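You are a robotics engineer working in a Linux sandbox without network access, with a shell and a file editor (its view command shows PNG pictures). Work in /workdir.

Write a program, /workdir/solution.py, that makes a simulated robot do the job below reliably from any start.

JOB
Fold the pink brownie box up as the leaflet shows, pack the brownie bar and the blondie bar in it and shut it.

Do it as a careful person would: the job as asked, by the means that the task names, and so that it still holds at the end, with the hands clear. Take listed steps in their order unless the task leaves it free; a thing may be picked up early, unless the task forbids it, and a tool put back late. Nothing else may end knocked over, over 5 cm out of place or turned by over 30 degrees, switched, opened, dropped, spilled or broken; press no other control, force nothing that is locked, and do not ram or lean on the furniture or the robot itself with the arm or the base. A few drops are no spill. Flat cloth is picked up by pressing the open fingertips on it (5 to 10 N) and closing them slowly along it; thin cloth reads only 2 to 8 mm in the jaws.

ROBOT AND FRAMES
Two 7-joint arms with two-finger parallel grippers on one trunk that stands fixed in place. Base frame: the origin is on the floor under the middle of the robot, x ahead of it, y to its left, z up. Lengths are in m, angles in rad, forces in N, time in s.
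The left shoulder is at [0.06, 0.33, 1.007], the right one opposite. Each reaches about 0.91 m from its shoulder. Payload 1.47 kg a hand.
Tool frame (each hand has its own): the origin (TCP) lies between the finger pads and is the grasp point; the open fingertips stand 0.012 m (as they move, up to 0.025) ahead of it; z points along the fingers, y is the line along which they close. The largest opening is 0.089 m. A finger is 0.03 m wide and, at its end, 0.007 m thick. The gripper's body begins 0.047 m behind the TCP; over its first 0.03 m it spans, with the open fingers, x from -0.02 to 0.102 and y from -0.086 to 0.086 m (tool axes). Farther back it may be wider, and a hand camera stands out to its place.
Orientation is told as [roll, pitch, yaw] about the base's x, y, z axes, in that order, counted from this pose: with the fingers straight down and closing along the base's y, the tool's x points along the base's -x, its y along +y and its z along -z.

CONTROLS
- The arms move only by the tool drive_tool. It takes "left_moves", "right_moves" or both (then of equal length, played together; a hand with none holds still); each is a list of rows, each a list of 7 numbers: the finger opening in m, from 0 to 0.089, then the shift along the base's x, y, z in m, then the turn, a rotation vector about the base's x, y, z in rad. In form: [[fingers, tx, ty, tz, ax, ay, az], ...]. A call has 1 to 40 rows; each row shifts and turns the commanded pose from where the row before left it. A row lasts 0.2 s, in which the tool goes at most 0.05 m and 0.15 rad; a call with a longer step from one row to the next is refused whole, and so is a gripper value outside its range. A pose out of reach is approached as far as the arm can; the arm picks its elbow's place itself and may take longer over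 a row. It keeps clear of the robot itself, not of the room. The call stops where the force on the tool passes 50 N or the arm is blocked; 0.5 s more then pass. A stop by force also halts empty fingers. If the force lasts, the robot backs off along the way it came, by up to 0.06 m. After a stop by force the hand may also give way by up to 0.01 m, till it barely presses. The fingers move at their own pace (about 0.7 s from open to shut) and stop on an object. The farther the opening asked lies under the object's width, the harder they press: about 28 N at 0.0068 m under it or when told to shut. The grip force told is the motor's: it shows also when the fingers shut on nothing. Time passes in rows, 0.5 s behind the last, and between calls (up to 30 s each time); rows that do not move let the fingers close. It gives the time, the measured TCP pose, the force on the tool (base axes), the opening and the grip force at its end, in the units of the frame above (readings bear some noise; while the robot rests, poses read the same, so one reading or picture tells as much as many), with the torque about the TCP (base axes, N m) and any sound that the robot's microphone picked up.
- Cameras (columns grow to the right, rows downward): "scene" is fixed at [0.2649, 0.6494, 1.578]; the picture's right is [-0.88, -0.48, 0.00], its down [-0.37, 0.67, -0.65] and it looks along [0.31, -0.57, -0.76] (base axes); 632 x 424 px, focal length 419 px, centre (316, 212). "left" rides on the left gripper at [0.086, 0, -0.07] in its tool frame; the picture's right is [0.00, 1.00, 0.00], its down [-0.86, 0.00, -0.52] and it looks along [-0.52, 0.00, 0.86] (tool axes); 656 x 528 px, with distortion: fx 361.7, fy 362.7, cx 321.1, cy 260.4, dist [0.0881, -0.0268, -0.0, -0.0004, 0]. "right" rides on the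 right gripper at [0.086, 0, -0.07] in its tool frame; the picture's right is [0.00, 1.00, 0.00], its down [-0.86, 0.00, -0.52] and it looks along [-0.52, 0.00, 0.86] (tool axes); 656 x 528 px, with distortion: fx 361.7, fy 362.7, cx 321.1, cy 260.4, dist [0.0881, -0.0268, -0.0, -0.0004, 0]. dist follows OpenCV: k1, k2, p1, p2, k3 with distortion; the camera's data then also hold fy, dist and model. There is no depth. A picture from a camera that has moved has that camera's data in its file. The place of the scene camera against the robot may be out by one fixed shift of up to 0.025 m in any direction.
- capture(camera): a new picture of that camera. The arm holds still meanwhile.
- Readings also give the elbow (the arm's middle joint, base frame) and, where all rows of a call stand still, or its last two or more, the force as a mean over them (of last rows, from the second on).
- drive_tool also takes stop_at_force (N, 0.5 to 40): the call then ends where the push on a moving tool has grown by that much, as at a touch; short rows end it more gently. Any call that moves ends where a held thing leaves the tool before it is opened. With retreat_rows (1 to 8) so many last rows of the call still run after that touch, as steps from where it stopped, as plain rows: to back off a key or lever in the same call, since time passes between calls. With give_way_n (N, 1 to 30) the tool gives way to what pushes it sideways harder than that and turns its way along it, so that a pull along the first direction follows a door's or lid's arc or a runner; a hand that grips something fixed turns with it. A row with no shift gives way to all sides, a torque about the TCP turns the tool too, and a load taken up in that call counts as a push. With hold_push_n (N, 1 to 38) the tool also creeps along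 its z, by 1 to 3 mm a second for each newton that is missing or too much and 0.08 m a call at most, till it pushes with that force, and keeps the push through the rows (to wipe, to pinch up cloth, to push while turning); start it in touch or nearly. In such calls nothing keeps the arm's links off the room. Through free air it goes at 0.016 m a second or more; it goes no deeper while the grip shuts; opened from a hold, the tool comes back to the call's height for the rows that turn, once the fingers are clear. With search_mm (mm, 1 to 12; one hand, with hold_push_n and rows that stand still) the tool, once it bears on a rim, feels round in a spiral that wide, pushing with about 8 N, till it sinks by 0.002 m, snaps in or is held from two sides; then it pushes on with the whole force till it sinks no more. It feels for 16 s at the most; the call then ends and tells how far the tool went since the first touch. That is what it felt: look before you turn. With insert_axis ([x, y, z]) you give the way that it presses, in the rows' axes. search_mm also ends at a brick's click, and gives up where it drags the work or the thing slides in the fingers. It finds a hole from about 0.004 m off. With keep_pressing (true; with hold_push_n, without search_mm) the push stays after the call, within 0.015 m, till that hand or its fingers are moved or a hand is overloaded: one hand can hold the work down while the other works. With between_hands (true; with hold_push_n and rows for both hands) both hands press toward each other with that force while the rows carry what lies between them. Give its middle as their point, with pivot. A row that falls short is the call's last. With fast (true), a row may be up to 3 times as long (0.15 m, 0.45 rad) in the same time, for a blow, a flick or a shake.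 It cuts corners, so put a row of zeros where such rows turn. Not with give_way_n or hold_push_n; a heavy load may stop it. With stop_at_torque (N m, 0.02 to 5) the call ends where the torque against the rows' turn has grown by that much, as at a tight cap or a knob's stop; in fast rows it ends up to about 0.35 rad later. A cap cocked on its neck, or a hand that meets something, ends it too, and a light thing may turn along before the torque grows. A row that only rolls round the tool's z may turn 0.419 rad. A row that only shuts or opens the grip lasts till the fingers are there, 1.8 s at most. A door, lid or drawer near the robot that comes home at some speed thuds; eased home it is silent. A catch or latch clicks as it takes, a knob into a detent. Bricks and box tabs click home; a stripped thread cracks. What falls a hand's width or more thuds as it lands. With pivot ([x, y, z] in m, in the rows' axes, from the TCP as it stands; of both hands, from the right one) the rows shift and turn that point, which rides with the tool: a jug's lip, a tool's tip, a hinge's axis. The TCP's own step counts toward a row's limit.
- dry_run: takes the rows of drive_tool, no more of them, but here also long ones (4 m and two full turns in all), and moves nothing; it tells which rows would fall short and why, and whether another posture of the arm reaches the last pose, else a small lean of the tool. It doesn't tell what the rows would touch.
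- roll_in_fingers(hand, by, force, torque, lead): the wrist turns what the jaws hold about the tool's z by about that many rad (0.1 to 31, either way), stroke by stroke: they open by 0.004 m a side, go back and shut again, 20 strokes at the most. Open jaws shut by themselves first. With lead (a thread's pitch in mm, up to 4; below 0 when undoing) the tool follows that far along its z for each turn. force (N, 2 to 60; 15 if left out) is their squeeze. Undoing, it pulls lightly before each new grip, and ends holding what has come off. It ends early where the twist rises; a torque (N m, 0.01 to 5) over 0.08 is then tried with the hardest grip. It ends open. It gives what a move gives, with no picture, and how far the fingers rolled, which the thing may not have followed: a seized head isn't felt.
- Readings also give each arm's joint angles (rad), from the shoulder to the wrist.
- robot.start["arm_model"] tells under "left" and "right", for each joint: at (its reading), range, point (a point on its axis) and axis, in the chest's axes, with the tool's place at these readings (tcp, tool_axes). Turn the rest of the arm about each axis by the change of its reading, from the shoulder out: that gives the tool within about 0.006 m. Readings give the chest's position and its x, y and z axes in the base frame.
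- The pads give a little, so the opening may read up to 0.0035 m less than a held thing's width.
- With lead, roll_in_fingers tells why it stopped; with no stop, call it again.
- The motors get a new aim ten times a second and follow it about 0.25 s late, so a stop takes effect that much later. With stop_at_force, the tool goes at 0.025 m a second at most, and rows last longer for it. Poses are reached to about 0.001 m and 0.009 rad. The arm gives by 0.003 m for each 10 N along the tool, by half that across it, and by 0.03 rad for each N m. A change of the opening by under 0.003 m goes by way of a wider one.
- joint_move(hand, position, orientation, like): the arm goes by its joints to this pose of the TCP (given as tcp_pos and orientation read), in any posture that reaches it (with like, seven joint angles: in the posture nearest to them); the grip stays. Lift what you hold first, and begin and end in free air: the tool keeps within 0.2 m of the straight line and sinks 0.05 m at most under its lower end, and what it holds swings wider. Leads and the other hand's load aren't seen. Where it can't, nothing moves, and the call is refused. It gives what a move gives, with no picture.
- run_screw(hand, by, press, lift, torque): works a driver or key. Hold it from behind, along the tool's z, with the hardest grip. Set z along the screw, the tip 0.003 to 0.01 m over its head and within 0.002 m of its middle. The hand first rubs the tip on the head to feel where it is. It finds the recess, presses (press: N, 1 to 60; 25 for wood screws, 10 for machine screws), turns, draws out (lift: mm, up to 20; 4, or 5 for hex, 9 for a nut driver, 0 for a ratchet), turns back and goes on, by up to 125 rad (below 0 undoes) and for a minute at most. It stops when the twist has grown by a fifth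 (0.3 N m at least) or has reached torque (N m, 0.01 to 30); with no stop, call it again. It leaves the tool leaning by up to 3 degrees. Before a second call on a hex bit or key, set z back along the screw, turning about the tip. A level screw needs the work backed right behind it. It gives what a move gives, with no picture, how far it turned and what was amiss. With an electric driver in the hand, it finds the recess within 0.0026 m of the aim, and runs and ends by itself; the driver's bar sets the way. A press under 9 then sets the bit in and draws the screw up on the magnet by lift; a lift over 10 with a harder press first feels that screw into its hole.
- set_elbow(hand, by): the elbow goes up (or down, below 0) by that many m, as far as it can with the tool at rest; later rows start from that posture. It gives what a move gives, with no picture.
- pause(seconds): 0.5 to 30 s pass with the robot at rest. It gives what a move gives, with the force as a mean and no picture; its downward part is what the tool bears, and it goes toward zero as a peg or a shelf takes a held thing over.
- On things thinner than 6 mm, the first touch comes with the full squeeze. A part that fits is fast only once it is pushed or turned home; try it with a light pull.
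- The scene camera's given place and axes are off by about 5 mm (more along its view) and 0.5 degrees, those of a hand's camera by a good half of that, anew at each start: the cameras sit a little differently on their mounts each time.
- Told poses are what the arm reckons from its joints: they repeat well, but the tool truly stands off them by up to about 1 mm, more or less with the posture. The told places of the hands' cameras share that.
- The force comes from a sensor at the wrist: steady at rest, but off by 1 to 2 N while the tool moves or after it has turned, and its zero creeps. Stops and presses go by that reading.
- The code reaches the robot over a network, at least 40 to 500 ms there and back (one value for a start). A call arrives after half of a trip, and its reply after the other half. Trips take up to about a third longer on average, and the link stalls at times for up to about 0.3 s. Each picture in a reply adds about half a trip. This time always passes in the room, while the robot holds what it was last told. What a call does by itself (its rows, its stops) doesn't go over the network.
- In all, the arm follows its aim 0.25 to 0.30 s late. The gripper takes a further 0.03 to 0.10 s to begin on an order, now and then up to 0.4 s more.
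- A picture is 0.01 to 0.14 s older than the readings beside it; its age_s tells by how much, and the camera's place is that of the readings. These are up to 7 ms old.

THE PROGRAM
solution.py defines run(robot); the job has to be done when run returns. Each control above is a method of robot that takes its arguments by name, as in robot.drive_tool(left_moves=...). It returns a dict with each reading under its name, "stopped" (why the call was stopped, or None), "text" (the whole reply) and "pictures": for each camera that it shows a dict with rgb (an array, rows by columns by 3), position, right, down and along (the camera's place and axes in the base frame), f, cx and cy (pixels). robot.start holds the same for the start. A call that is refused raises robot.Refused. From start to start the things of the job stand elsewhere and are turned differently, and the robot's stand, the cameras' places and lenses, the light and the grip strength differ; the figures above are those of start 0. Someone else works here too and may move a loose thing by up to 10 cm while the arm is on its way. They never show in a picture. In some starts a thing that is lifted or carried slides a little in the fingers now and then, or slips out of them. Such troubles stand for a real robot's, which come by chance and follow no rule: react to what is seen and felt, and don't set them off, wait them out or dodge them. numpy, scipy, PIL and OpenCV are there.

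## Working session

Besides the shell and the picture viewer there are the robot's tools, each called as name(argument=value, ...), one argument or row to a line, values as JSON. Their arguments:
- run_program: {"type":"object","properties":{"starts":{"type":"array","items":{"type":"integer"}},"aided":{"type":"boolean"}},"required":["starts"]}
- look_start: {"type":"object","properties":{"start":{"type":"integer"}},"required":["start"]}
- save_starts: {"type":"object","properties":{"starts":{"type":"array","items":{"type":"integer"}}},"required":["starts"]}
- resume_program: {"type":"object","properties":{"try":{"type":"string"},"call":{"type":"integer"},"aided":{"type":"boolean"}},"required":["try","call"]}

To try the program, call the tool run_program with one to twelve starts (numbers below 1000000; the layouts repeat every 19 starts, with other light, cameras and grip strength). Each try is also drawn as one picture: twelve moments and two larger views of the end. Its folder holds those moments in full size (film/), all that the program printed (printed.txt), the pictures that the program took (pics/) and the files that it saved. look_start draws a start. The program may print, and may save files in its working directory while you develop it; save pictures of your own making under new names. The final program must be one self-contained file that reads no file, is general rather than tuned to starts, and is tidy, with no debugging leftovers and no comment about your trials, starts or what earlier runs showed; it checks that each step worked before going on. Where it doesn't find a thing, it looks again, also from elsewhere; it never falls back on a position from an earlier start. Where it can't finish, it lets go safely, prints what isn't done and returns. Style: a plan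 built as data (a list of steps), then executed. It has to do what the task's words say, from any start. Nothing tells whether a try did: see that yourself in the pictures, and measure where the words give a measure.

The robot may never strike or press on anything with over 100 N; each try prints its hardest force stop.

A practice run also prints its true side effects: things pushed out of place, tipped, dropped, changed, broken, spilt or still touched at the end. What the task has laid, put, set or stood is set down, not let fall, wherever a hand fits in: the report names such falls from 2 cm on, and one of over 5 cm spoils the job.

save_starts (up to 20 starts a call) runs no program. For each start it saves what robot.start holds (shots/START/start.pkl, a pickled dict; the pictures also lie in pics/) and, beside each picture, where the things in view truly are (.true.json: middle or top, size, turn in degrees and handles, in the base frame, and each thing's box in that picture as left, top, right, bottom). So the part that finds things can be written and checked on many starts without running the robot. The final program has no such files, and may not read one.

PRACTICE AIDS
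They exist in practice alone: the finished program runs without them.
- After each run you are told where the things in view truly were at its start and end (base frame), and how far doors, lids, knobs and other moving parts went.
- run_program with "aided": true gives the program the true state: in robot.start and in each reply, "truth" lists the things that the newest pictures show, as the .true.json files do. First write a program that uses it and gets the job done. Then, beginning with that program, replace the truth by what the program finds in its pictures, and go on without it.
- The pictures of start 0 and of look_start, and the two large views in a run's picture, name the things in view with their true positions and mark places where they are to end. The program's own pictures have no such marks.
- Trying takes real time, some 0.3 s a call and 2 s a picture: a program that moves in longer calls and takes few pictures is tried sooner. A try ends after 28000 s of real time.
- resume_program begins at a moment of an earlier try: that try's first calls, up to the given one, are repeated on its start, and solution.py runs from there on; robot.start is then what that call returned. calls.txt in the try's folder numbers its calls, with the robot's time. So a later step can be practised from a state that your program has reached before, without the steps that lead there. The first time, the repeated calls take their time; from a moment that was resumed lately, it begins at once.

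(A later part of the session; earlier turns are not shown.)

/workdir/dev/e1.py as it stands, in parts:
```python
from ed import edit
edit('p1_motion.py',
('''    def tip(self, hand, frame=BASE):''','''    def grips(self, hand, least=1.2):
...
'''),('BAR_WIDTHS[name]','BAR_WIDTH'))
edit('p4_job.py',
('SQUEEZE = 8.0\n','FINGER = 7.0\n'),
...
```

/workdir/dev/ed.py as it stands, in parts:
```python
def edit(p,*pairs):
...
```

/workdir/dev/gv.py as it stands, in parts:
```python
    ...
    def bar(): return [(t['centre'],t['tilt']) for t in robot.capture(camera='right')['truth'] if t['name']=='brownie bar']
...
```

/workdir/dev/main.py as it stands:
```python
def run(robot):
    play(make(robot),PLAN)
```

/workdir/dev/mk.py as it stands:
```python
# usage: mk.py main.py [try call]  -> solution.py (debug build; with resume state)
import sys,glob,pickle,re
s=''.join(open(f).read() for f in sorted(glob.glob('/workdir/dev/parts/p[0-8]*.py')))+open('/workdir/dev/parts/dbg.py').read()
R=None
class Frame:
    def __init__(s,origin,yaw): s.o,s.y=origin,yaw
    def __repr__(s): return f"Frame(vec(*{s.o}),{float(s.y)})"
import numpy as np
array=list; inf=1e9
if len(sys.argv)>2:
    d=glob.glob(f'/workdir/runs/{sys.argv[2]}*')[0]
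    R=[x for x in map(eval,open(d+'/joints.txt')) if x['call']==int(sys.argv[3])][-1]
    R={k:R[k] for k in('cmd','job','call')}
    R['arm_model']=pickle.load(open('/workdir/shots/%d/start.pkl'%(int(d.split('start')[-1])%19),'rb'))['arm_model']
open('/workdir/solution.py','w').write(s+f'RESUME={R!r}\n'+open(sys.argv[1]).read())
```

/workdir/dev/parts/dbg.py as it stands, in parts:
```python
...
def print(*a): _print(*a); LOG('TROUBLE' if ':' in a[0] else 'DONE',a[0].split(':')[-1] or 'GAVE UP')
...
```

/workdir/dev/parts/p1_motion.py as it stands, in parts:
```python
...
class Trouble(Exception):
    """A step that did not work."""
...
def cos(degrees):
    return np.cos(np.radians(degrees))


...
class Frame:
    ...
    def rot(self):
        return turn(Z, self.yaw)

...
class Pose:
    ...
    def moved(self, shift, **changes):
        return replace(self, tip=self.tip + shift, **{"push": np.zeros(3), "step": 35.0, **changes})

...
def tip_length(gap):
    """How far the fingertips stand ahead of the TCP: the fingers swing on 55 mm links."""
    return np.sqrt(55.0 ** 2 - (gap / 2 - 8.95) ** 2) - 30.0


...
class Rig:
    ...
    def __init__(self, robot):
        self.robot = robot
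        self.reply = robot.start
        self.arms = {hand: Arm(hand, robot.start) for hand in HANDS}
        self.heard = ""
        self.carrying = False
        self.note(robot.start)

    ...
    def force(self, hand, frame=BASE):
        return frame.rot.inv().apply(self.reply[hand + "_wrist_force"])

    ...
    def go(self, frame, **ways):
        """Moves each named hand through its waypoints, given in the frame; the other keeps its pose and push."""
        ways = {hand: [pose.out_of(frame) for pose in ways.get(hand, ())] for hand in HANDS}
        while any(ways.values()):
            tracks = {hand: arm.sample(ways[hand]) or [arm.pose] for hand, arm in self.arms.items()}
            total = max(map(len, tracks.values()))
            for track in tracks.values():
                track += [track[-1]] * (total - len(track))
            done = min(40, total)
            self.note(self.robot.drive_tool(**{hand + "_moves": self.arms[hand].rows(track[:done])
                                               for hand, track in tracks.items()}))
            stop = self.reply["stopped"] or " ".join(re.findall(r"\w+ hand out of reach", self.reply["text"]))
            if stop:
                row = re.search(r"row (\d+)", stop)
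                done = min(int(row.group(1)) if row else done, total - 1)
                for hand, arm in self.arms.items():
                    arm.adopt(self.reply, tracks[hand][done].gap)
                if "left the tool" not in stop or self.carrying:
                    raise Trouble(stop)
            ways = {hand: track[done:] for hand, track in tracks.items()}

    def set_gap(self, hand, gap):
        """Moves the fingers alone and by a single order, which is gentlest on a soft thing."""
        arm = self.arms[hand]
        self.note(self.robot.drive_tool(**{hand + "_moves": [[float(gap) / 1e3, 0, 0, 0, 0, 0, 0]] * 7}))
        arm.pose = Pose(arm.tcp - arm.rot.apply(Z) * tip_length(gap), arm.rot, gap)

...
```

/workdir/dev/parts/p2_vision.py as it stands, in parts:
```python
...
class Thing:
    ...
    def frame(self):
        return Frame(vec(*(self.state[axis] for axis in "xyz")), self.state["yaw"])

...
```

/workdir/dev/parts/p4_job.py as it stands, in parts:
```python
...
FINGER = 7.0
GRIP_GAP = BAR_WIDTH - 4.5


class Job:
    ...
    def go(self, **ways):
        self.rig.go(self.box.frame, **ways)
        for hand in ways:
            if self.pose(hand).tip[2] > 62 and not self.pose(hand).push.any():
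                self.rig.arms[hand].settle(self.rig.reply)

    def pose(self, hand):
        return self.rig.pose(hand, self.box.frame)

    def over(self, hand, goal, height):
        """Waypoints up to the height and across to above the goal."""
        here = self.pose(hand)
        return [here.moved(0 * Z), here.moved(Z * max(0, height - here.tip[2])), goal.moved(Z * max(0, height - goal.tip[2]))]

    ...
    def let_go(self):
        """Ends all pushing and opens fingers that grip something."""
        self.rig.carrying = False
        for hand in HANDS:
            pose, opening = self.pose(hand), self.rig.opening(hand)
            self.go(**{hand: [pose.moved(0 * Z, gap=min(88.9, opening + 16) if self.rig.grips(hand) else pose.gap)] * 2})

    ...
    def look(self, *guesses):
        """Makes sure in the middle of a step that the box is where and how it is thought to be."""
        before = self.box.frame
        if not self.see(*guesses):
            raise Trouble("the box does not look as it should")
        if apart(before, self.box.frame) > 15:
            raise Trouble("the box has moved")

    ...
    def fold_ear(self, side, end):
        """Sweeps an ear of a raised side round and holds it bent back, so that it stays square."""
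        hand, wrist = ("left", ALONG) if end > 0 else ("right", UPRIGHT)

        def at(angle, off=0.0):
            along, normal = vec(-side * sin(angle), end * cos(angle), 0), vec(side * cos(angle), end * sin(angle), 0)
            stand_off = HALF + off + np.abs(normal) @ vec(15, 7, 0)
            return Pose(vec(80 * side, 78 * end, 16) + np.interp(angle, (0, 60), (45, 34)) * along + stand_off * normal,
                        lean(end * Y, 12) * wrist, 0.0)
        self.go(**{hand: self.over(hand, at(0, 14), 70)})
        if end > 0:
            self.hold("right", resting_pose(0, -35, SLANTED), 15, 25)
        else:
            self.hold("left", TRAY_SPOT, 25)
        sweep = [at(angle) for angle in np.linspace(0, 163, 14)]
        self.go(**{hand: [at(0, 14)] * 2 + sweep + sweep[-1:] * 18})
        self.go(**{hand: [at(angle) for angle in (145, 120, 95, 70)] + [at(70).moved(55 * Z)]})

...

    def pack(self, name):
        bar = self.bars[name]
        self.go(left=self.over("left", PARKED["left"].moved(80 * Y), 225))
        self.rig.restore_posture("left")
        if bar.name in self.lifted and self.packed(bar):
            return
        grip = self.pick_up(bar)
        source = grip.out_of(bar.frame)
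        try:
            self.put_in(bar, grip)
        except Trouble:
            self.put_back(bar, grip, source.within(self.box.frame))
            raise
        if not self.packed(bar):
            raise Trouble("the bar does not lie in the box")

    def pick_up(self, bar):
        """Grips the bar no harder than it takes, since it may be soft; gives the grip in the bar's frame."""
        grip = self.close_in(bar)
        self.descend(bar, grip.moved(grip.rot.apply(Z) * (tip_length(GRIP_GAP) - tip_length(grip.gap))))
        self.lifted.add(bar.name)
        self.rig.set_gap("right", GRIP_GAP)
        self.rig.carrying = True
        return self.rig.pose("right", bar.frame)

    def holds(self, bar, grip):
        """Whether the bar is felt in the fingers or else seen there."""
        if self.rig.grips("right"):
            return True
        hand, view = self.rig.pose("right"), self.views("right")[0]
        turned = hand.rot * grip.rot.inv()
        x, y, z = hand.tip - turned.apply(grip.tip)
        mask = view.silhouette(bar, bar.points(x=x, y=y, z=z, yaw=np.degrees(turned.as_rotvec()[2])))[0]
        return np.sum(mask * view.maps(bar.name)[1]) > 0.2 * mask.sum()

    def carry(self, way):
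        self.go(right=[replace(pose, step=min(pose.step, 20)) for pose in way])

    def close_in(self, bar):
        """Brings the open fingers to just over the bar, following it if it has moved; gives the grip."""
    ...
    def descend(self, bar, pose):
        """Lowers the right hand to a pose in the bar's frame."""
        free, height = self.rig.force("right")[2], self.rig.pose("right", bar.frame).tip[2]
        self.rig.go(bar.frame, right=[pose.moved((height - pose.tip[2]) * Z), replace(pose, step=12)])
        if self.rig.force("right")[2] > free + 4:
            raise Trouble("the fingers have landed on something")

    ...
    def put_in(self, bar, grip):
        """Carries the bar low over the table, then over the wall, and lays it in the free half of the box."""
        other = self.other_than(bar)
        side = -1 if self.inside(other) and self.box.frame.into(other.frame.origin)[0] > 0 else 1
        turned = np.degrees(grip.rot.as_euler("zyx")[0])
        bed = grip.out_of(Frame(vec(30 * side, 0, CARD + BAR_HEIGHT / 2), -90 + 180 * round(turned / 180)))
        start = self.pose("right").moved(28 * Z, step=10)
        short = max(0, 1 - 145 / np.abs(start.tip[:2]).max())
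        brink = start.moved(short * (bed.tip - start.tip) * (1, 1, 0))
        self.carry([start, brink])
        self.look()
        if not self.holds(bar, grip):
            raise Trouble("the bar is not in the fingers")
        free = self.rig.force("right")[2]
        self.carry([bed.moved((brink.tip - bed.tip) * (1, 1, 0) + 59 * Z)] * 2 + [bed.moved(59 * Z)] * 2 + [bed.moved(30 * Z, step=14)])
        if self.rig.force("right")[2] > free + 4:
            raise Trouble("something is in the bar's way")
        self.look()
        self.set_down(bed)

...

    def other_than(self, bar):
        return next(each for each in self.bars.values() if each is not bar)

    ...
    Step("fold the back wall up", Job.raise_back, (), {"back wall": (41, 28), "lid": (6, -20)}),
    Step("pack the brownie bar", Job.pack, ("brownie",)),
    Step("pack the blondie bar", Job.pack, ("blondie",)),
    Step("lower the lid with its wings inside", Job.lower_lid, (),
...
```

```bash
cd /workdir; cat dev/gz.py; for r in runs/079* runs/080*; do echo $r; cut -c1-220 $r/printed.txt | head -30; done
```

```text
import numpy as np,re
from scipy.spatial.transform import Rotation as R
def run(robot):
    R0=R.from_euler('xyz',robot.start['right_orientation']); ax,ay,az=R0.as_matrix().T
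    st={'W':46.,'cur':np.zeros(3),'rot':R.identity()}
    def show(r):
        m=r['stopped'] and re.search(r'row (\d+)',r['stopped'])
        return f"{r['right_gripper_force']:.0f}"+(f"S{m.group(1) if m else ''}" if r['stopped'] else '')
    def raw(*gaps,dz=0,**k):
        t=st.get('t',0); r=robot.drive_tool(right_moves=[[float(g)/1e3,0,0,dz/1e3,0,0,0] for g in gaps],**k) if gaps else robot.pause(seconds=.5); st['t']=r['t']
        if r['stopped'] and 'said' not in st: st['said']=1; print(r['stopped'])
        return f"{r['right_gripper_width']*1e3-st['W']:.1f}/{show(r)}/{r['t']-t:.1f}"
    home=np.array(robot.start['right_tcp_pos'])*1e3
    def goto(g,a=0,c=0,z=0,tilt=0,roll=0,yaw=0):
        r=robot.drive_tool(right_moves=[[g/1e3,0,0,0,0,0,0]]*2)
        d=home+a*ax+c*ay+z*az-np.array(r['right_tcp_pos'])*1e3
        w=(R.from_rotvec(np.radians(tilt*ay+roll*ax+yaw*az))*R0*R.from_euler('xyz',r['right_orientation']).inv()).as_rotvec()
        robot.drive_tool(right_moves=[[g/1e3,*map(float,d/4e3),*map(float,w/4)]]*4+[[g/1e3,0,0,0,0,0,0]]*2)
    def px():
        g=np.asarray(robot.capture(camera='right')['pictures']['right']['rgb'],float)[215:265,200:450,2]; w=[]
        for row in g:
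            hi=np.median(np.r_[row[:12],row[-12:]]); lo=np.percentile(row,20); d=np.clip((hi-row)/(hi-lo),0,1); i=np.nonzero(d>.5)[0]
            a,b=i[0],i[-1]; w.append(d[a-3:a+3].sum()+d[b-2:b+4].sum()+b-a-5)
        return np.median(w)
    unit=46/px(); W=46
    for name,n,pose,f in PATTERNS:
        o=[]
        for rep in range(n//4):
            goto(W+6,**pose)
            for k in range(4):
                o.append(f(raw,round(W,1))); raw(*[round(W,1)+4]*3)
            goto(W+6); w=px()*unit; o.append(f'[{w-W:.1f}]'); W=w; st['W']=w
        print(name,round(W,1),*o)
runs/079_start59
stopped in row 5 (right hand): the held thing left the tool; the commanded pose is now the measured one
from42 32.6 -8.2/1S5 -9.7/2 -8.6/2 -7.8/2S6 [-5.2] -6.5/1S6 -8.0/2 -9.2/3 -8.4/2 [-4.4] -7.0/6 -7.0/7 -6.3/6S6 -7.8/3 [-4.0] -6.6/8 -6.6/9 -6.2/8 -6.2/8 [0.3]
from24 32.5 -6.5/7 -6.9/8 -6.5/7 -6.5/7 [0.0] -6.5/7 -6.9/8 -6.5/8 -6.9/9 [0.1] -6.6/6 -6.6/7 -6.6/6 -6.6/7 [-0.4] -6.2/7 -6.6/9 -6.6/8 -6.6/9 [0.3] -6.9/8 -6.9/8 -6.5/7 -6.5/7 [-0.3] -6.6/8 -6.6/9 -6.6/9 -6.2/8 [0.6] -6
from42 32.7 -6.4/7 -6.4/8 -6.4/8 -6.8/8 [0.3] -6.7/7 -6.3/7 -6.7/7 -6.7/7 [-0.7] -6.0/8 -6.4/9 -6.4/9 -6.0/8 [0.6] -6.6/7 -7.0/8 -6.6/7 -6.6/7 [-0.1]
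from12 32.5 -6.6/7 -7.0/9 -6.6/7 -6.6/7 [-0.4] -6.2/7 -6.6/8 -6.6/9 -6.2/8 [0.3] -6.5/8 -6.5/7 -6.5/7 -6.5/7 [0.3] -6.7/6 -6.3/7 -6.7/6 -6.7/7 [-0.3]
runs/080_start59
stopped in row 6 (right hand): the held thing left the tool; the commanded pose is now the measured one
from24 37.7 -10.9/7 -10.9/6 -11.7/2S6 -12.5/2 [-8.3] -3.4/1 -4.2/2 -4.2/2 -3.8/1 [-0.3] -3.9/3 -3.5/1 -4.3/2 -4.3/2 [0.3]
from4 37.3 -4.9/3 -3.0/2S5 -3.4/1 -4.6/2 [-0.2] -4.4/2 -4.0/2 -3.2/1 -4.4/2 [-0.1]
long 37.2 -3.8/2 -3.4/1 -3.0/1 -3.0/2S5 [-0.1]
```

```bash
cd /workdir/runs; python3 - <<'E'
from numpy import array,inf
import numpy as np,glob
class Frame:
    def __init__(s,**k): pass
for r in sorted(glob.glob('044_*')+glob.glob('049_*')+glob.glob('052_*')+glob.glob('054_*')):
    try: L=[eval(l) for l in open(r+'/joints.txt')]
    except Exception as e: continue
    o=[];prev=False
    for d in L:
        g=d['cmd']['right'][3]; on=30.5<g<40 and d['right_gripper_width']>.031 and d['t']>330
        if on and not prev: o.append(f"| told{g:.0f}:")
        if on: o.append(f"{d['right_gripper_width']*1e3:.1f}/{d['right_gripper_force']:.0f}")
        prev=on
    if o: print(r[:3],r[9:],*o)
E
```

```text
044 1 | told38: 36.0/21 38.8/3 38.8/4 38.8/2 | told38: 38.8/2 38.8/3 38.8/2 38.8/3 38.8/3 38.8/3 | told38: 43.2/15 43.2/16 43.2/15 43.2/15 43.2/16 43.2/16
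044 10 | told37: 40.9/7 42.0/9 35.7/0 | told37: 41.5/5 41.5/5 38.3/6 | told37: 36.8/0 36.8/0 32.8/0
044 11 | told38: 39.6/5 39.2/3 39.2/4 39.2/4 39.2/4 39.2/4 | told38: 43.3/16 43.3/16 43.3/16 43.3/16 43.3/16 43.3/17
044 15 | told37: 41.2/4 41.9/4 37.6/6 | told37: 37.3/1 36.7/1 33.1/0
044 2 | told38: 39.1/4 39.1/4 39.1/3 39.1/4 39.1/4 39.1/4 | told38: 42.8/16 42.8/15 42.8/16 42.8/16 42.8/15 42.8/16
044 3 | told38: 39.5/3 39.5/4 39.5/4 39.5/4 39.5/3 39.5/4 | told38: 43.2/14 43.2/13 43.2/14 43.2/13 43.2/14 43.2/14
044 4 | told38: 39.3/4 39.3/4 39.3/4 39.3/3 39.3/4 39.3/4 | told38: 43.2/14 43.2/14 43.2/13 43.2/13 43.2/14 43.2/14
044 5 | told38: 39.3/4 39.3/4 39.3/4 39.3/4 39.3/4 39.3/4 | told38: 43.2/16 43.2/16 43.2/16 43.2/16 43.2/15 43.2/16
044 6 | told37: 36.5/0 36.5/0 32.9/1 | told37: 36.9/0 36.5/0 32.9/0
044 8 | told38: 39.1/4 39.1/4 39.1/3 39.1/3 39.1/3 39.1/4 | told38: 43.3/13 43.3/13 43.3/13 43.3/13 43.3/13 43.3/13
049 10 | told34: 36.8/7 36.8/7 36.8/6 36.8/7 36.8/6 36.8/7 | told38: 43.2/14 43.2/15 43.2/14 43.2/15 43.2/15 43.2/15
049 15 | told34: 35.6/8 35.6/7 35.6/8 35.6/8 35.6/8 35.6/8 | told38: 43.2/16 43.2/16 43.2/16 43.2/16 43.2/16 43.2/16
049 18 | told34: 35.3/4 35.3/3 35.3/4 33.1/0 | told34: 36.0/8 35.6/8 35.6/8 35.6/8 35.6/9 36.0/8 | told38: 42.8/17 42.8/17 42.8/17 42.8/18 42.8/17 42.8/17
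049 6 | told34: 36.5/7 36.5/7 36.5/7 36.5/8 36.5/7 36.5/7 | told38: 43.1/16 43.1/16 43.1/16 43.1/16 43.1/16 43.1/15
052 19 | told35: 37.6/6 37.6/7 37.6/7 37.6/6 37.6/6 | told38: 43.2/16 43.2/16 43.2/16 43.2/16 43.2/16
052 24 | told35: 37.2/7 37.2/7 37.2/7 37.2/7 37.2/7 | told35: 37.2/7 37.2/6 37.2/6 37.2/7 37.2/6 | told38: 43.2/16 43.2/16 43.2/16 43.2/16 43.2/16
052 26 | told35: 37.2/6 37.2/6 37.2/6 37.2/6 37.2/6 | told38: 43.2/16 43.2/15 43.2/14 43.2/15 43.2/15
052 31 | told35: 36.7/6 37.2/6 37.2/6 37.2/6 37.2/6 37.2/6 | told35: 37.2/6 37.2/6 37.2/5 37.2/6 37.2/6 | told38: 43.2/14 43.2/15 43.2/15 43.2/15 43.2/14
052 32 | told35: 38.0/7 38.0/7 38.0/7 38.0/7 38.0/8 | told38: 43.3/14 43.3/13 43.3/14 43.3/14 43.3/14
052 33 | told35: 36.9/6 36.9/7 36.9/7 36.9/7 36.9/7 | told38: 43.2/16 43.2/17 43.2/17 43.2/16 43.2/16
052 35 | told35: 37.2/6 37.2/5 37.2/6 37.6/6 37.6/6 | told38: 43.3/14 38.0/0 38.0/0 38.0/0 38.0/0 38.0/0 | told38: 43.3/13 43.3/13 43.3/14 43.3/14 43.3/13
052 36 | told35: 37.2/7 37.2/6 37.2/7 37.2/7 37.2/7 | told38: 42.8/14 42.8/15 42.8/15 42.8/15 42.8/15
054 28 | told35: 36.4/6 36.4/6 36.4/6 36.9/5 | told35: 35.9/3 35.9/3 35.9/4 35.6/3
054 30 | told35: 37.4/6 37.4/6 37.4/6 37.4/6 37.4/6 | told38: 43.0/16 43.0/16 43.0/16 43.0/16 43.0/16
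054 39 | told35: 36.9/7 36.9/7 36.9/8 36.9/7 36.9/7 | told38: 43.1/14 43.1/14 43.1/14 43.1/15 43.1/14
054 40 | told35: 37.2/6 37.2/6 37.2/6 37.2/6 37.2/6 | told38: 43.2/15 43.2/14 43.2/15 43.2/15 43.2/14
054 41 | told35: 37.1/7 37.1/7 37.1/6 37.1/7 37.1/6 | told38: 43.2/13 43.2/13 43.2/14 43.2/14 43.2/14
054 42 | told35: 37.2/6 37.2/6 37.2/6 37.2/6 37.2/6 | told38: 43.3/14 43.3/14 43.3/13 43.3/14 43.3/14
054 44 | told35: 37.6/6 37.6/6 37.6/6 37.6/6 37.6/6 | told38: 43.5/11 43.5/12 43.5/11 43.5/12 43.5/12
054 46 | told35: 37.2/7 37.2/6 37.2/7 37.2/6 37.2/7 | told38: 43.2/16 43.2/16 43.2/16 43.2/16 43.2/16
054 47 | told35: 36.7/6 36.7/6 36.7/6 36.7/7 36.7/7 | told38: 43.2/16 43.2/16 43.2/16 43.2/16 43.2/16
054 48 | told35: 37.2/6 37.2/6 37.2/7 37.2/6 37.2/7 | told38: 43.3/16 43.3/16 43.3/16 43.3/16 43.3/17
```

```bash
cd /workdir/dev; cp -r parts parts_078; python3 - <<'E'
from ed import edit
edit('p1_motion.py',
 ('        self.carrying = False\n',''),
 ('if "left the tool" not in stop or self.carrying:','if "left the tool" not in stop:'))
edit('p4_job.py',
 ('GRIP_GAP = BAR_WIDTH - 4.5\n',''),
 ('''        """Ends all pushing and opens fingers that grip something."""
        self.rig.carrying = False
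''','''        """Ends all pushing and opens fingers that grip something."""
'''),
 ('''        self.go(**{hand: self.over(hand, at(0, 14), 70)})
''','''        beside = at(0, 14 + 46 * cos(self.box.state[SIDES[side] + " side"])).moved(20 * Z)
        self.go(**{hand: self.over(hand, beside, 70)})
'''),
 ('[at(0, 14)] * 2 + sweep','[beside, beside, at(0, 14)] + sweep'),
 ('def pack(self, name):','def pack(self, name, gap):'),
 ('grip = self.pick_up(bar)','grip = self.pick_up(bar, gap)'),
 (('    def pick_up(self, bar):','    def holds('),'''    def pick_up(self, bar, gap):
        """Closes the fingers on the bar, to this opening; gives the grip in the bar's frame."""
        grip = self.close_in(bar)
        self.descend(bar, grip.moved(grip.rot.apply(Z) * (tip_length(gap) - tip_length(grip.gap))))
        self.lifted.add(bar.name)
        self.rig.set_gap("right", gap)
        return self.rig.pose("right", bar.frame)

'''),
 (('        self.carry([start, brink])','    def other_than('),'''        over = [bed.moved((brink.tip - bed.tip) * (1, 1, 0) + 59 * Z)] * 2 + [bed.moved(59 * Z)] * 2 + [bed.moved(30 * Z, step=14)]
        for way in ([start, brink], over):
            free = self.rig.force("right")[2]
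            self.carry(way)
            if self.rig.force("right")[2] > free + 4:
                raise Trouble("something is in the bar's way")
            self.look()
            if not self.holds(bar, grip):
                raise Trouble("the bar is not in the fingers")
        self.set_down(bar, grip, bed)

    def put_back(self, bar, grip, source):
        """Returns the bar to where it was taken from, if it is still in the fingers."""
        if self.holds(bar, grip):
            self.carry(self.over("right", source, 70))
            self.set_down(bar, grip, source)

    def set_down(self, bar, grip, bed):
        """Lowers the bar until it is borne, and lets it go."""
        free = self.rig.force("right")[2]
        for height in (14, 0):
            self.go(right=[bed.moved(height * Z, step=4 + height)])
            if self.rig.force("right")[2] > free + 4 or not self.holds(bar, grip):
                break
        self.rig.set_gap("right", BAR_WIDTH + 7)

'''),
 ('("brownie",))','("brownie", 35))'),('("blondie",))','("blondie", 38))'))
E
grep -n "carrying\|GRIP_GAP" parts/*.py; sed -n '/def pack(/,/def close_in/p;/def put_in/,/def other_than/p' parts/p4_job.py; sh all.sh x 2>&1 | tail -30
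```

```text
    def pack(self, name, gap):
        bar = self.bars[name]
        self.go(left=self.over("left", PARKED["left"].moved(80 * Y), 225))
        self.rig.restore_posture("left")
        if bar.name in self.lifted and self.packed(bar):
            return
        grip = self.pick_up(bar, gap)
        source = grip.out_of(bar.frame)
        try:
            self.put_in(bar, grip)
        except Trouble:
            self.put_back(bar, grip, source.within(self.box.frame))
            raise
        if not self.packed(bar):
            raise Trouble("the bar does not lie in the box")

    def pick_up(self, bar, gap):
        """Closes the fingers on the bar, to this opening; gives the grip in the bar's frame."""
        grip = self.close_in(bar)
        self.descend(bar, grip.moved(grip.rot.apply(Z) * (tip_length(gap) - tip_length(grip.gap))))
        self.lifted.add(bar.name)
        self.rig.set_gap("right", gap)
        return self.rig.pose("right", bar.frame)

    def holds(self, bar, grip):
        """Whether the bar is felt in the fingers or else seen there."""
        if self.rig.grips("right"):
            return True
        hand, view = self.rig.pose("right"), self.views("right")[0]
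        turned = hand.rot * grip.rot.inv()
        x, y, z = hand.tip - turned.apply(grip.tip)
        mask = view.silhouette(bar, bar.points(x=x, y=y, z=z, yaw=np.degrees(turned.as_rotvec()[2])))[0]
        return np.sum(mask * view.maps(bar.name)[1]) > 0.2 * mask.sum()

    def carry(self, way):
        self.go(right=[replace(pose, step=min(pose.step, 20)) for pose in way])

    def close_in(self, bar):
    def put_in(self, bar, grip):
        """Carries the bar low over the table, then over the wall, and lays it in the free half of the box."""
        other = self.other_than(bar)
        side = -1 if self.inside(other) and self.box.frame.into(other.frame.origin)[0] > 0 else 1
        turned = np.degrees(grip.rot.as_euler("zyx")[0])
        bed = grip.out_of(Frame(vec(30 * side, 0, CARD + BAR_HEIGHT / 2), -90 + 180 * round(turned / 180)))
        start = self.pose("right").moved(28 * Z, step=10)
        short = max(0, 1 - 145 / np.abs(start.tip[:2]).max())
        brink = start.moved(short * (bed.tip - start.tip) * (1, 1, 0))
        over = [bed.moved((brink.tip - bed.tip) * (1, 1, 0) + 59 * Z)] * 2 + [bed.moved(59 * Z)] * 2 + [bed.moved(30 * Z, step=14)]
        for way in ([start, brink], over):
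            free = self.rig.force("right")[2]
            self.carry(way)
            if self.rig.force("right")[2] > free + 4:
                raise Trouble("something is in the bar's way")
            self.look()
            if not self.holds(bar, grip):
                raise Trouble("the bar is not in the fingers")
        self.set_down(bar, grip, bed)

    def put_back(self, bar, grip, source):
        """Returns the bar to where it was taken from, if it is still in the fingers."""
        if self.holds(bar, grip):
            self.carry(self.over("right", source, 70))
            self.set_down(bar, grip, source)

    def set_down(self, bar, grip, bed):
        """Lowers the bar until it is borne, and lets it go."""
        free = self.rig.force("right")[2]
        for height in (14, 0):
            self.go(right=[bed.moved(height * Z, step=4 + height)])
            if self.rig.force("right")[2] > free + 4 or not self.holds(bar, grip):
                break
        self.rig.set_gap("right", BAR_WIDTH + 7)

    def other_than(self, bar):
6 401  8front:rj7=13
11 400  0urvey:lj7=7
12 407  8front:rj7=15
```

```bash
cd /workdir/runs; ls 078_start68; grep -B6 -A4 -i "stopped" 078_start68/log.txt | cut -c1-420; echo; grep -B4 -A4 -i "stopped" 078_start85/log.txt | cut -c1-420
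```

```text
calls.txt
film
film.png
joints.txt
log.txt
looks.txt
pics
printed.txt
solution.py
248 #120 roll_inner_wall l[-0.4 35 5.9]g0 F[-1 1 9]
250 #121 roll_inner_wall r[1.3 -59.9 27.9]g45 F[2 -0 9] lF[-1 1 10]
254 #122 roll_inner_wall r[1.5 -65.3 21]g34 F[1 -0 10] lF[-1 1 9]
256 #123 seat_tabs r[1.3 -63.6 21.1]g42 F[2 1 9] lF[-2 3 8]
257 #124 seat_tabs r[1.1 -64.8 19.2]g42 F[-0 -1 14] lF[-1 2 8]
258 #125 seat_tabs r[1.6 -64.3 19.7]g38 F[3 7 12] lF[-2 2 9]
259 #126 seat_tabs r[1.2 -63.1 21.1]g34 F[0 -0 2] stopped in row 2 (left hand): the force on the tool passed its limit at 50 N (the readings are from after the stop); the commanded pose is now the mea
TROUBLE  the force on the tool passed its limit at 50 N (the readings are from after the stop); the commanded pose is now the measured one
260 #127 let_go l[-0.3 34.5 6.5]g0 F[-1 1 -2]
267 #128 let_go r[1.6 -62.6 26.3]g53 F[-0 -1 5]
269 #129 rise l[0 35.2 110.6]g0 F[-1 2 -2] r[1.5 -63.7 111.1]g49 F[0 -1 0]

STEP 1 slide the blank to where both hands reach it
44 #20 drag l[-0.1 154.9 30.2]g0 F[-0 -2 0] r[-0.4 -104.2 30.7]g0 F[1 1 -1]
  SEE at[370.1 223.4 784.2]10.9 {}  [(157, 159), (157, 159)]
46 #23 drag l[-0.6 154.9 1.9]g0 F[-2 -4 11] r[0.2 -104.9 2.5]g0 F[-0 0 10]
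50 #24 drag l[179.6 149.7 2.3]g0 F[-2 -2 3] r[90.5 -95 3]g0 F[1 -0 1] stopped in row 19 (left hand): the force on the tool passed its limit at 50 N (the readings are from after the stop); the commanded pose is now the me
TROUBLE  the force on the tool passed its limit at 50 N (the readings are from after the stop); the commanded pose is now the measured one
51 #25 let_go l[179 148.5 2.7]g0 F[-1 -3 0]
52 #26 let_go r[90.1 -94.5 3.4]g0 F[0 1 -0]
54 #27 rise l[179.1 148.9 111.2]g0 F[-1 -2 0] r[90.4 -95.6 110.2]g0 F[0 0 -1]
```

```bash
cd /workdir/runs; python3 - <<'E'
from numpy import array,inf
import numpy as np,glob
class Frame:
    def __init__(s,**k): pass
for r,cs in (('078_start68',range(119,129)),('078_start85',range(19,28))):
    for l in open(r+'/joints.txt'):
        d=eval(l)
        if d['call'] in cs: print(r,d['call'],d['left_joint angles'],d['left_elbow'],d['left_tcp_pos'],d['left_gripper_width'],d['left_gripper_force'])
E
sed -n '24p;126p' 078_start85/calls.txt | cut -c1-300
```

```text
078_start68 119 [0.353, 0.148, -0.14, 2.292, 0.037, 0.703, 1.613] [0.151, 0.304, 1.2889] [0.5011, 0.2341, 0.8314] 0.0778 0.5
078_start68 120 [0.309, 0.206, -0.091, 2.29, 0.452, 0.672, 1.285] [0.1671, 0.3009, 1.2829] [0.4973, 0.1937, 0.8131] 0.0 20.7
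078_start68 121 [0.309, 0.206, -0.091, 2.29, 0.452, 0.672, 1.283] [0.1671, 0.3009, 1.2829] [0.4973, 0.1937, 0.8131] 0.0 21.3
078_start68 122 [0.309, 0.206, -0.091, 2.29, 0.452, 0.672, 1.285] [0.1671, 0.3009, 1.2829] [0.4973, 0.1937, 0.8131] 0.0 20.4
078_start68 123 [0.311, 0.206, -0.091, 2.288, 0.449, 0.674, 1.29] [0.1671, 0.3009, 1.2829] [0.4974, 0.1937, 0.8132] 0.0 21.5
078_start68 124 [0.311, 0.208, -0.093, 2.288, 0.449, 0.674, 1.29] [0.1681, 0.3009, 1.2831] [0.4974, 0.1937, 0.8131] 0.0 20.9
078_start68 125 [0.311, 0.206, -0.091, 2.288, 0.449, 0.674, 1.29] [0.1671, 0.3008, 1.2831] [0.4974, 0.1936, 0.8132] 0.0 20.6
078_start68 126 [0.312, 0.204, -0.093, 2.29, 0.443, 0.677, 1.295] [0.1671, 0.3008, 1.2831] [0.4964, 0.1933, 0.8137] 0.0 20.6
078_start68 127 [0.311, 0.206, -0.091, 2.286, 0.445, 0.675, 1.293] [0.1671, 0.3008, 1.2831] [0.4974, 0.1931, 0.8137] 0.0 20.5
078_start68 128 [0.311, 0.206, -0.091, 2.286, 0.445, 0.675, 1.293] [0.1671, 0.3008, 1.2831] [0.4974, 0.1931, 0.8137] 0.0 20.8
078_start85 19 [0.384, -0.325, -0.176, 2.789, -0.091, 0.672, 2.049] [0.0219, 0.3549, 1.3011] [0.3608, 0.2626, 0.8357] 0.0 17.3
078_start85 20 [0.187, -0.457, -0.387, 2.859, -0.257, 0.726, 1.789] [-0.021, 0.366, 1.291] [0.3397, 0.3753, 0.8387] 0.0 17.1
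078_start85 23 [0.192, -0.354, -0.408, 2.89, -0.248, 0.586, 1.775] [0.008, 0.3611, 1.2979] [0.3401, 0.3754, 0.8104] 0.0 14.8
078_start85 24 [0.257, 0.25, -0.419, 2.25, 0.154, 0.67, 1.147] [0.181, 0.3202, 1.279] [0.5182, 0.4043, 0.8108] 0.0 15.1
078_start85 25 [0.26, 0.248, -0.417, 2.251, 0.152, 0.672, 1.154] [0.18, 0.32, 1.279] [0.5179, 0.403, 0.8112] 0.0 17.3
078_start85 26 [0.258, 0.246, -0.417, 2.251, 0.152, 0.672, 1.154] [0.18, 0.32, 1.279] [0.5182, 0.4033, 0.8117] 0.0 16.8
078_start85 27 [0.283, 0.038, -0.443, 2.143, 0.014, 0.965, 1.251] [0.1219, 0.335, 1.298] [0.5179, 0.4034, 0.9197] 0.0 16.8
24 50.3 s drive_tool
126 258.1 s drive_tool
```

```bash
cd /workdir/dev; python3 mk.py main.py; cat brief.py
```

```text
# brief.py run-glob : one line per step with worst vision error, angles, troubles
import sys,glob,re,numpy as np
for d in sorted(glob.glob(f'/workdir/runs/{sys.argv[1]}*')):
    o=d.split('/')[-1]
    for blk in open(d+'/log.txt').read().split('STEP ')[1:]:
        E=[list(map(float,m[0].split()))[:2]+[float(m[1])] for m in re.findall(r'(?:SEE|SURVEY).*?ERR\[(.*?)\](\S+)',blk)]
        A=dict(re.findall(r' ([A-Z]{2,3})=(-?\d+)',blk)); o+=f" |{blk.split()[0]}:"
        if E:
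            w=max(E,key=lambda e:np.hypot(e[0],e[1])+3*abs(e[2]))
            if np.hypot(w[0],w[1])+3*abs(w[2])>2.5 or blk[0]=='0': o+='(%g,%g,%g)'%tuple(w)
        o+=''.join(k+v for k,v in A.items() if len(A)<4)+''.join(' !'+t[:50] for t in re.findall(r'TROUBLE (.*)',blk))+'T'*blk.count('USED TRUTH')
    print(o)
```

run_program(
  starts=[76,77,78,79,80,81,82,83,84,86,87,88],
)

```text
start 76: the program ran to its end; ended at 490 s after 270 calls; force stops 0; side effects: none; picture: runs/081_start76/film.png
truly, at the start (base frame, m): pink brownie box middle [0.536, 0.169, 0.785], turned -7.0 degrees; brownie bar middle [0.742, -0.132, 0.8], turned 88.0 degrees; pink brownie box inside top [0.537, 0.171, 0.787], turned -7.0 degrees; blondie bar middle [0.652, -0.13, 0.8], turned 88.0 degrees; pink brownie box left back ear middle [0.45, 0.286, 0.785], turned to 0.0 degrees (shut 90.0, open 0.0); pink brownie box left side middle [0.437, 0.182, 0.785], turned to -0.0 degrees (shut 90.0, open 0.0); pink brownie box back wall middle [0.55, 0.274, 0.785], turned to -0.0 degrees (shut 90.0, open 0.0); pink brownie box left lid wing middle [0.473, 0.388, 0.785], turned to 0.0 degrees (shut 90.0, open 0.0); pink brownie box left front ear middle [0.423, 0.075, 0.785], turned to -0.0 degrees (shut 90.0, open 0.0); pink brownie box lid middle [0.562, 0.374, 0.785], turned to 0.0 degrees (shut 90.0, open 0.0); pink brownie box front wall middle [0.523, 0.064, 0.785], turned to -0.0 degrees (shut 90.0, open 0.0); pink brownie box right back ear middle [0.649, 0.261, 0.785], turned to 0.0 degrees (shut 90.0, open 0.0); pink brownie box right side middle [0.636, 0.157, 0.785], turned to -0.0 degrees (shut 90.0, open 0.0); pink brownie box wall top middle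 [0.52, 0.037, 0.785], turned to -0.0 degrees (shut 90.0, open 0.0); pink brownie box right lid wing middle [0.652, 0.366, 0.785], turned to 0.0 degrees (shut 90.0, open 0.0); pink brownie box inner wall middle [0.516, 0.01, 0.785], turned to 0.0 degrees (shut 90.0, open 0.0)
truly, at the end (base frame, m): pink brownie box middle [0.496, 0.093, 0.785], turned -3.0 degrees; pink brownie box inside top [0.496, 0.094, 0.787], turned -3.0 degrees; pink brownie box wall top middle [0.491, 0.014, 0.833], turned to 88.9 degrees (shut 90.0, open 0.0); pink brownie box front wall middle [0.491, 0.011, 0.809], turned to 89.4 degrees (shut 90.0, open 0.0); pink brownie box lid flap middle [0.492, 0.021, 0.811], turned to 90.0 degrees (shut 90.0, open 0.0); pink brownie box left front ear middle [0.444, 0.017, 0.809], turned to 89.6 degrees (shut 90.0, open 0.0); pink brownie box inner wall middle [0.491, 0.018, 0.809], turned to 90.2 degrees (shut 90.0, open 0.0); pink brownie box lid middle [0.496, 0.097, 0.832], turned to 90.3 degrees (shut 90.0, open 0.0); pink brownie box left lid wing middle [0.423, 0.099, 0.813], turned to 87.7 degrees (shut 90.0, open 0.0); pink brownie box left side middle [0.419, 0.097, 0.809], turned to 89.2 degrees (shut 90.0, open 0.0); pink brownie box right lid wing middle [0.569, 0.09, 0.813], turned to 87.7 degrees (shut 90.0, open 0.0); pink brownie box right side middle [0.573, 0.088, 0.809], turned to 89.2 degrees (shut 90.0, open 0.0); pink brownie box back wall middle [0.501, 0.174, 0.809], turned to 90.6 degrees (shut 90.0, open 0.0); serving slab middle [0.697, -0.131, 0.787], turned 88.0 degrees
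truly, parts that move: pink brownie box left back ear turns from 90 (shut) to 0 (open) degrees: 0 at the start, 0 to 160.4 on the way, 91.4 at the end; pink brownie box left side turns from 90 (shut) to 0 (open) degrees: -0 at the start, -0 to 132.8 on the way, 89.2 at the end; pink brownie box back wall turns from 90 (shut) to 0 (open) degrees: -0 at the start, -0.1 to 90.6 on the way, 90.6 at the end; pink brownie box left lid wing turns from 90 (shut) to 0 (open) degrees: 0 at the start, 0 to 106.1 on the way, 87.7 at the end; pink brownie box left front ear turns from 90 (shut) to 0 (open) degrees: -0 at the start, -0.1 to 161.6 on the way, 89.6 at the end; pink brownie box lid turns from 90 (shut) to 0 (open) degrees: 0 at the start, -0.9 to 90.3 on the way, 90.3 at the end; pink brownie box front wall turns from 90 (shut) to 0 (open) degrees: -0 at the start, -0 to 90.5 on the way, 89.4 at the end; pink brownie box right back ear turns from 90 (shut) to 0 (open) degrees: 0 at the start, -1.5 to 160.4 on the way, 91.5 at the end
done

start 77: the program ran to its end; ended at 559 s after 273 calls; force stops 0; side effects: none; picture: runs/081_start77/film.png
truly, at the start (base frame, m): pink brownie box middle [0.504, 0.201, 0.785], turned -23.0 degrees; brownie bar middle [0.59, -0.158, 0.8], turned 91.0 degrees; pink brownie box inside top [0.504, 0.203, 0.787], turned -23.0 degrees; blondie bar middle [0.5, -0.159, 0.8], turned 91.0 degrees; serving slab middle [0.545, -0.159, 0.787], turned 91.0 degrees; pink brownie box left side middle [0.411, 0.24, 0.785], turned to -0.0 degrees (shut 90.0, open 0.0); pink brownie box left back ear middle [0.452, 0.337, 0.785], turned to 0.0 degrees (shut 90.0, open 0.0); pink brownie box inner wall middle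 [0.442, 0.053, 0.785], turned to 0.0 degrees (shut 90.0, open 0.0); pink brownie box left front ear middle [0.369, 0.141, 0.785], turned to -0.0 degrees (shut 90.0, open 0.0); pink brownie box wall top middle [0.452, 0.078, 0.785], turned to -0.0 degrees (shut 90.0, open 0.0); pink brownie box back wall middle [0.544, 0.299, 0.785], turned to -0.0 degrees (shut 90.0, open 0.0); pink brownie box front wall middle [0.463, 0.104, 0.785], turned to -0.0 degrees (shut 90.0, open 0.0); pink brownie box right front ear middle [0.555, 0.063, 0.785], turned to -0.0 degrees (shut 90.0, open 0.0); pink brownie box left lid wing middle [0.501, 0.429, 0.785], turned to 0.0 degrees (shut 90.0, open 0.0); pink brownie box right side middle [0.596, 0.162, 0.785], turned to -0.0 degrees (shut 90.0, open 0.0); pink brownie box lid middle [0.583, 0.391, 0.785], turned to 0.0 degrees (shut 90.0, open 0.0)
truly, at the end (base frame, m): pink brownie box middle [0.501, 0.091, 0.785], turned -1.0 degrees; pink brownie box inside top [0.501, 0.093, 0.787], turned -1.0 degrees; pink brownie box wall top middle [0.499, 0.013, 0.833], turned to 87.7 degrees (shut 90.0, open 0.0); pink brownie box front wall middle [0.499, 0.009, 0.809], turned to 89.4 degrees (shut 90.0, open 0.0); pink brownie box left front ear middle [0.452, 0.014, 0.809], turned to 89.6 degrees (shut 90.0, open 0.0); pink brownie box lid flap middle [0.499, 0.02, 0.812], turned to 91.2 degrees (shut 90.0, open 0.0); pink brownie box inner wall middle [0.499, 0.017, 0.81], turned to 91.5 degrees (shut 90.0, open 0.0); pink brownie box lid middle [0.501, 0.096, 0.832], turned to 90.0 degrees (shut 90.0, open 0.0); pink brownie box left lid wing middle [0.428, 0.094, 0.814], turned to 87.7 degrees (shut 90.0, open 0.0); pink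 brownie box left side middle [0.424, 0.093, 0.809], turned to 89.2 degrees (shut 90.0, open 0.0); pink brownie box right lid wing middle [0.574, 0.091, 0.814], turned to 87.7 degrees (shut 90.0, open 0.0); pink brownie box right side middle [0.578, 0.09, 0.809], turned to 89.2 degrees (shut 90.0, open 0.0); serving slab middle [0.545, -0.159, 0.787], turned 91.0 degrees; pink brownie box back wall middle [0.502, 0.173, 0.809], turned to 90.6 degrees (shut 90.0, open 0.0); leaflet middle [0.841, 0.051, 0.916], turned -105.0 degrees
truly, parts that move: pink brownie box left side turns from 90 (shut) to 0 (open) degrees: -0 at the start, -0 to 132.2 on the way, 89.2 at the end; pink brownie box left back ear turns from 90 (shut) to 0 (open) degrees: 0 at the start, 0 to 164.2 on the way, 93.9 at the end; pink brownie box inner wall turns from 90 (shut) to 0 (open) degrees: 0 at the start, 0 to 107.9 on the way, 91.5 at the end; pink brownie box left front ear turns from 90 (shut) to 0 (open) degrees: -0 at the start, -0.1 to 161.1 on the way, 89.6 at the end; pink brownie box wall top turns from 90 (shut) to 0 (open) degrees: -0 at the start, -0 to 98.4 on the way, 87.7 at the end; pink brownie box back wall turns from 90 (shut) to 0 (open) degrees: -0 at the start, -0.1 to 90.6 on the way, 90.6 at the end; pink brownie box front wall turns from 90 (shut) to 0 (open) degrees: -0 at the start, -0.1 to 90.6 on the way, 89.4 at the end; pink brownie box right front ear turns from 90 (shut) to 0 (open) degrees: -0 at the start, -1.5 to 157.1 on the way, 89.6 at the end
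done

start 78: the program ran to its end; ended at 487 s after 270 calls; force stops 0; side effects: none; picture: runs/081_start78/film.png
truly, at the start (base frame, m): pink brownie box middle [0.529, 0.132, 0.785], turned -9.0 degrees; brownie bar middle [0.595, -0.222, 0.8], turned -74.0 degrees; pink brownie box inside top [0.529, 0.134, 0.787], turned -9.0 degrees; blondie bar middle [0.681, -0.198, 0.8], turned -74.0 degrees; pink brownie box left side middle [0.429, 0.147, 0.785], turned to -0.0 degrees (shut 90.0, open 0.0); pink brownie box left front ear middle [0.414, 0.041, 0.785], turned to -0.0 degrees (shut 90.0, open 0.0); pink brownie box left back ear middle [0.445, 0.251, 0.785], turned to 0.0 degrees (shut 90.0, open 0.0); pink brownie box front wall middle [0.513, 0.028, 0.785], turned to -0.0 degrees (shut 90.0, open 0.0); pink brownie box wall top middle [0.509, 0.001, 0.785], turned to -0.0 degrees (shut 90.0, open 0.0); pink brownie box inner wall middle [0.505, -0.026, 0.785], turned to 0.0 degrees (shut 90.0, open 0.0); pink brownie box back wall middle [0.545, 0.237, 0.785], turned to -0.0 degrees (shut 90.0, open 0.0); serving slab middle [0.638, -0.21, 0.787], turned -74.0 degrees; pink brownie box left lid wing middle [0.471, 0.353, 0.785], turned to 0.0 degrees (shut 90.0, open 0.0); pink brownie box right side middle [0.629, 0.117, 0.785], turned to -0.0 degrees (shut 90.0, open 0.0); pink brownie box right front ear middle [0.612, 0.011, 0.785], turned to -0.0 degrees (shut 90.0, open 0.0); pink brownie box lid middle [0.56, 0.336, 0.785], turned to 0.0 degrees (shut 90.0, open 0.0)
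truly, at the end (base frame, m): pink brownie box middle [0.496, 0.093, 0.785], turned -3.0 degrees; pink brownie box inside top [0.496, 0.094, 0.787], turned -3.0 degrees; pink brownie box wall top middle [0.492, 0.014, 0.833], turned to 88.3 degrees (shut 90.0, open 0.0); pink brownie box front wall middle [0.491, 0.011, 0.809], turned to 89.4 degrees (shut 90.0, open 0.0); pink brownie box lid flap middle [0.492, 0.021, 0.812], turned to 90.2 degrees (shut 90.0, open 0.0); pink brownie box inner wall middle [0.492, 0.018, 0.81], turned to 90.8 degrees (shut 90.0, open 0.0); pink brownie box left front ear middle [0.444, 0.017, 0.809], turned to 89.6 degrees (shut 90.0, open 0.0); pink brownie box lid middle [0.496, 0.097, 0.832], turned to 90.2 degrees (shut 90.0, open 0.0); pink brownie box left lid wing middle [0.423, 0.098, 0.814], turned to 87.7 degrees (shut 90.0, open 0.0); pink brownie box left side middle [0.419, 0.097, 0.809], turned to 89.2 degrees (shut 90.0, open 0.0); pink brownie box right lid wing middle [0.569, 0.09, 0.814], turned to 87.7 degrees (shut 90.0, open 0.0); pink brownie box right side middle [0.573, 0.089, 0.809], turned to 89.2 degrees (shut 90.0, open 0.0); pink brownie box back wall middle [0.5, 0.174, 0.809], turned to 90.6 degrees (shut 90.0, open 0.0); serving slab middle [0.638, -0.21, 0.787], turned -74.0 degrees; leaflet middle [0.895, 0.02, 0.916], turned -82.0 degrees
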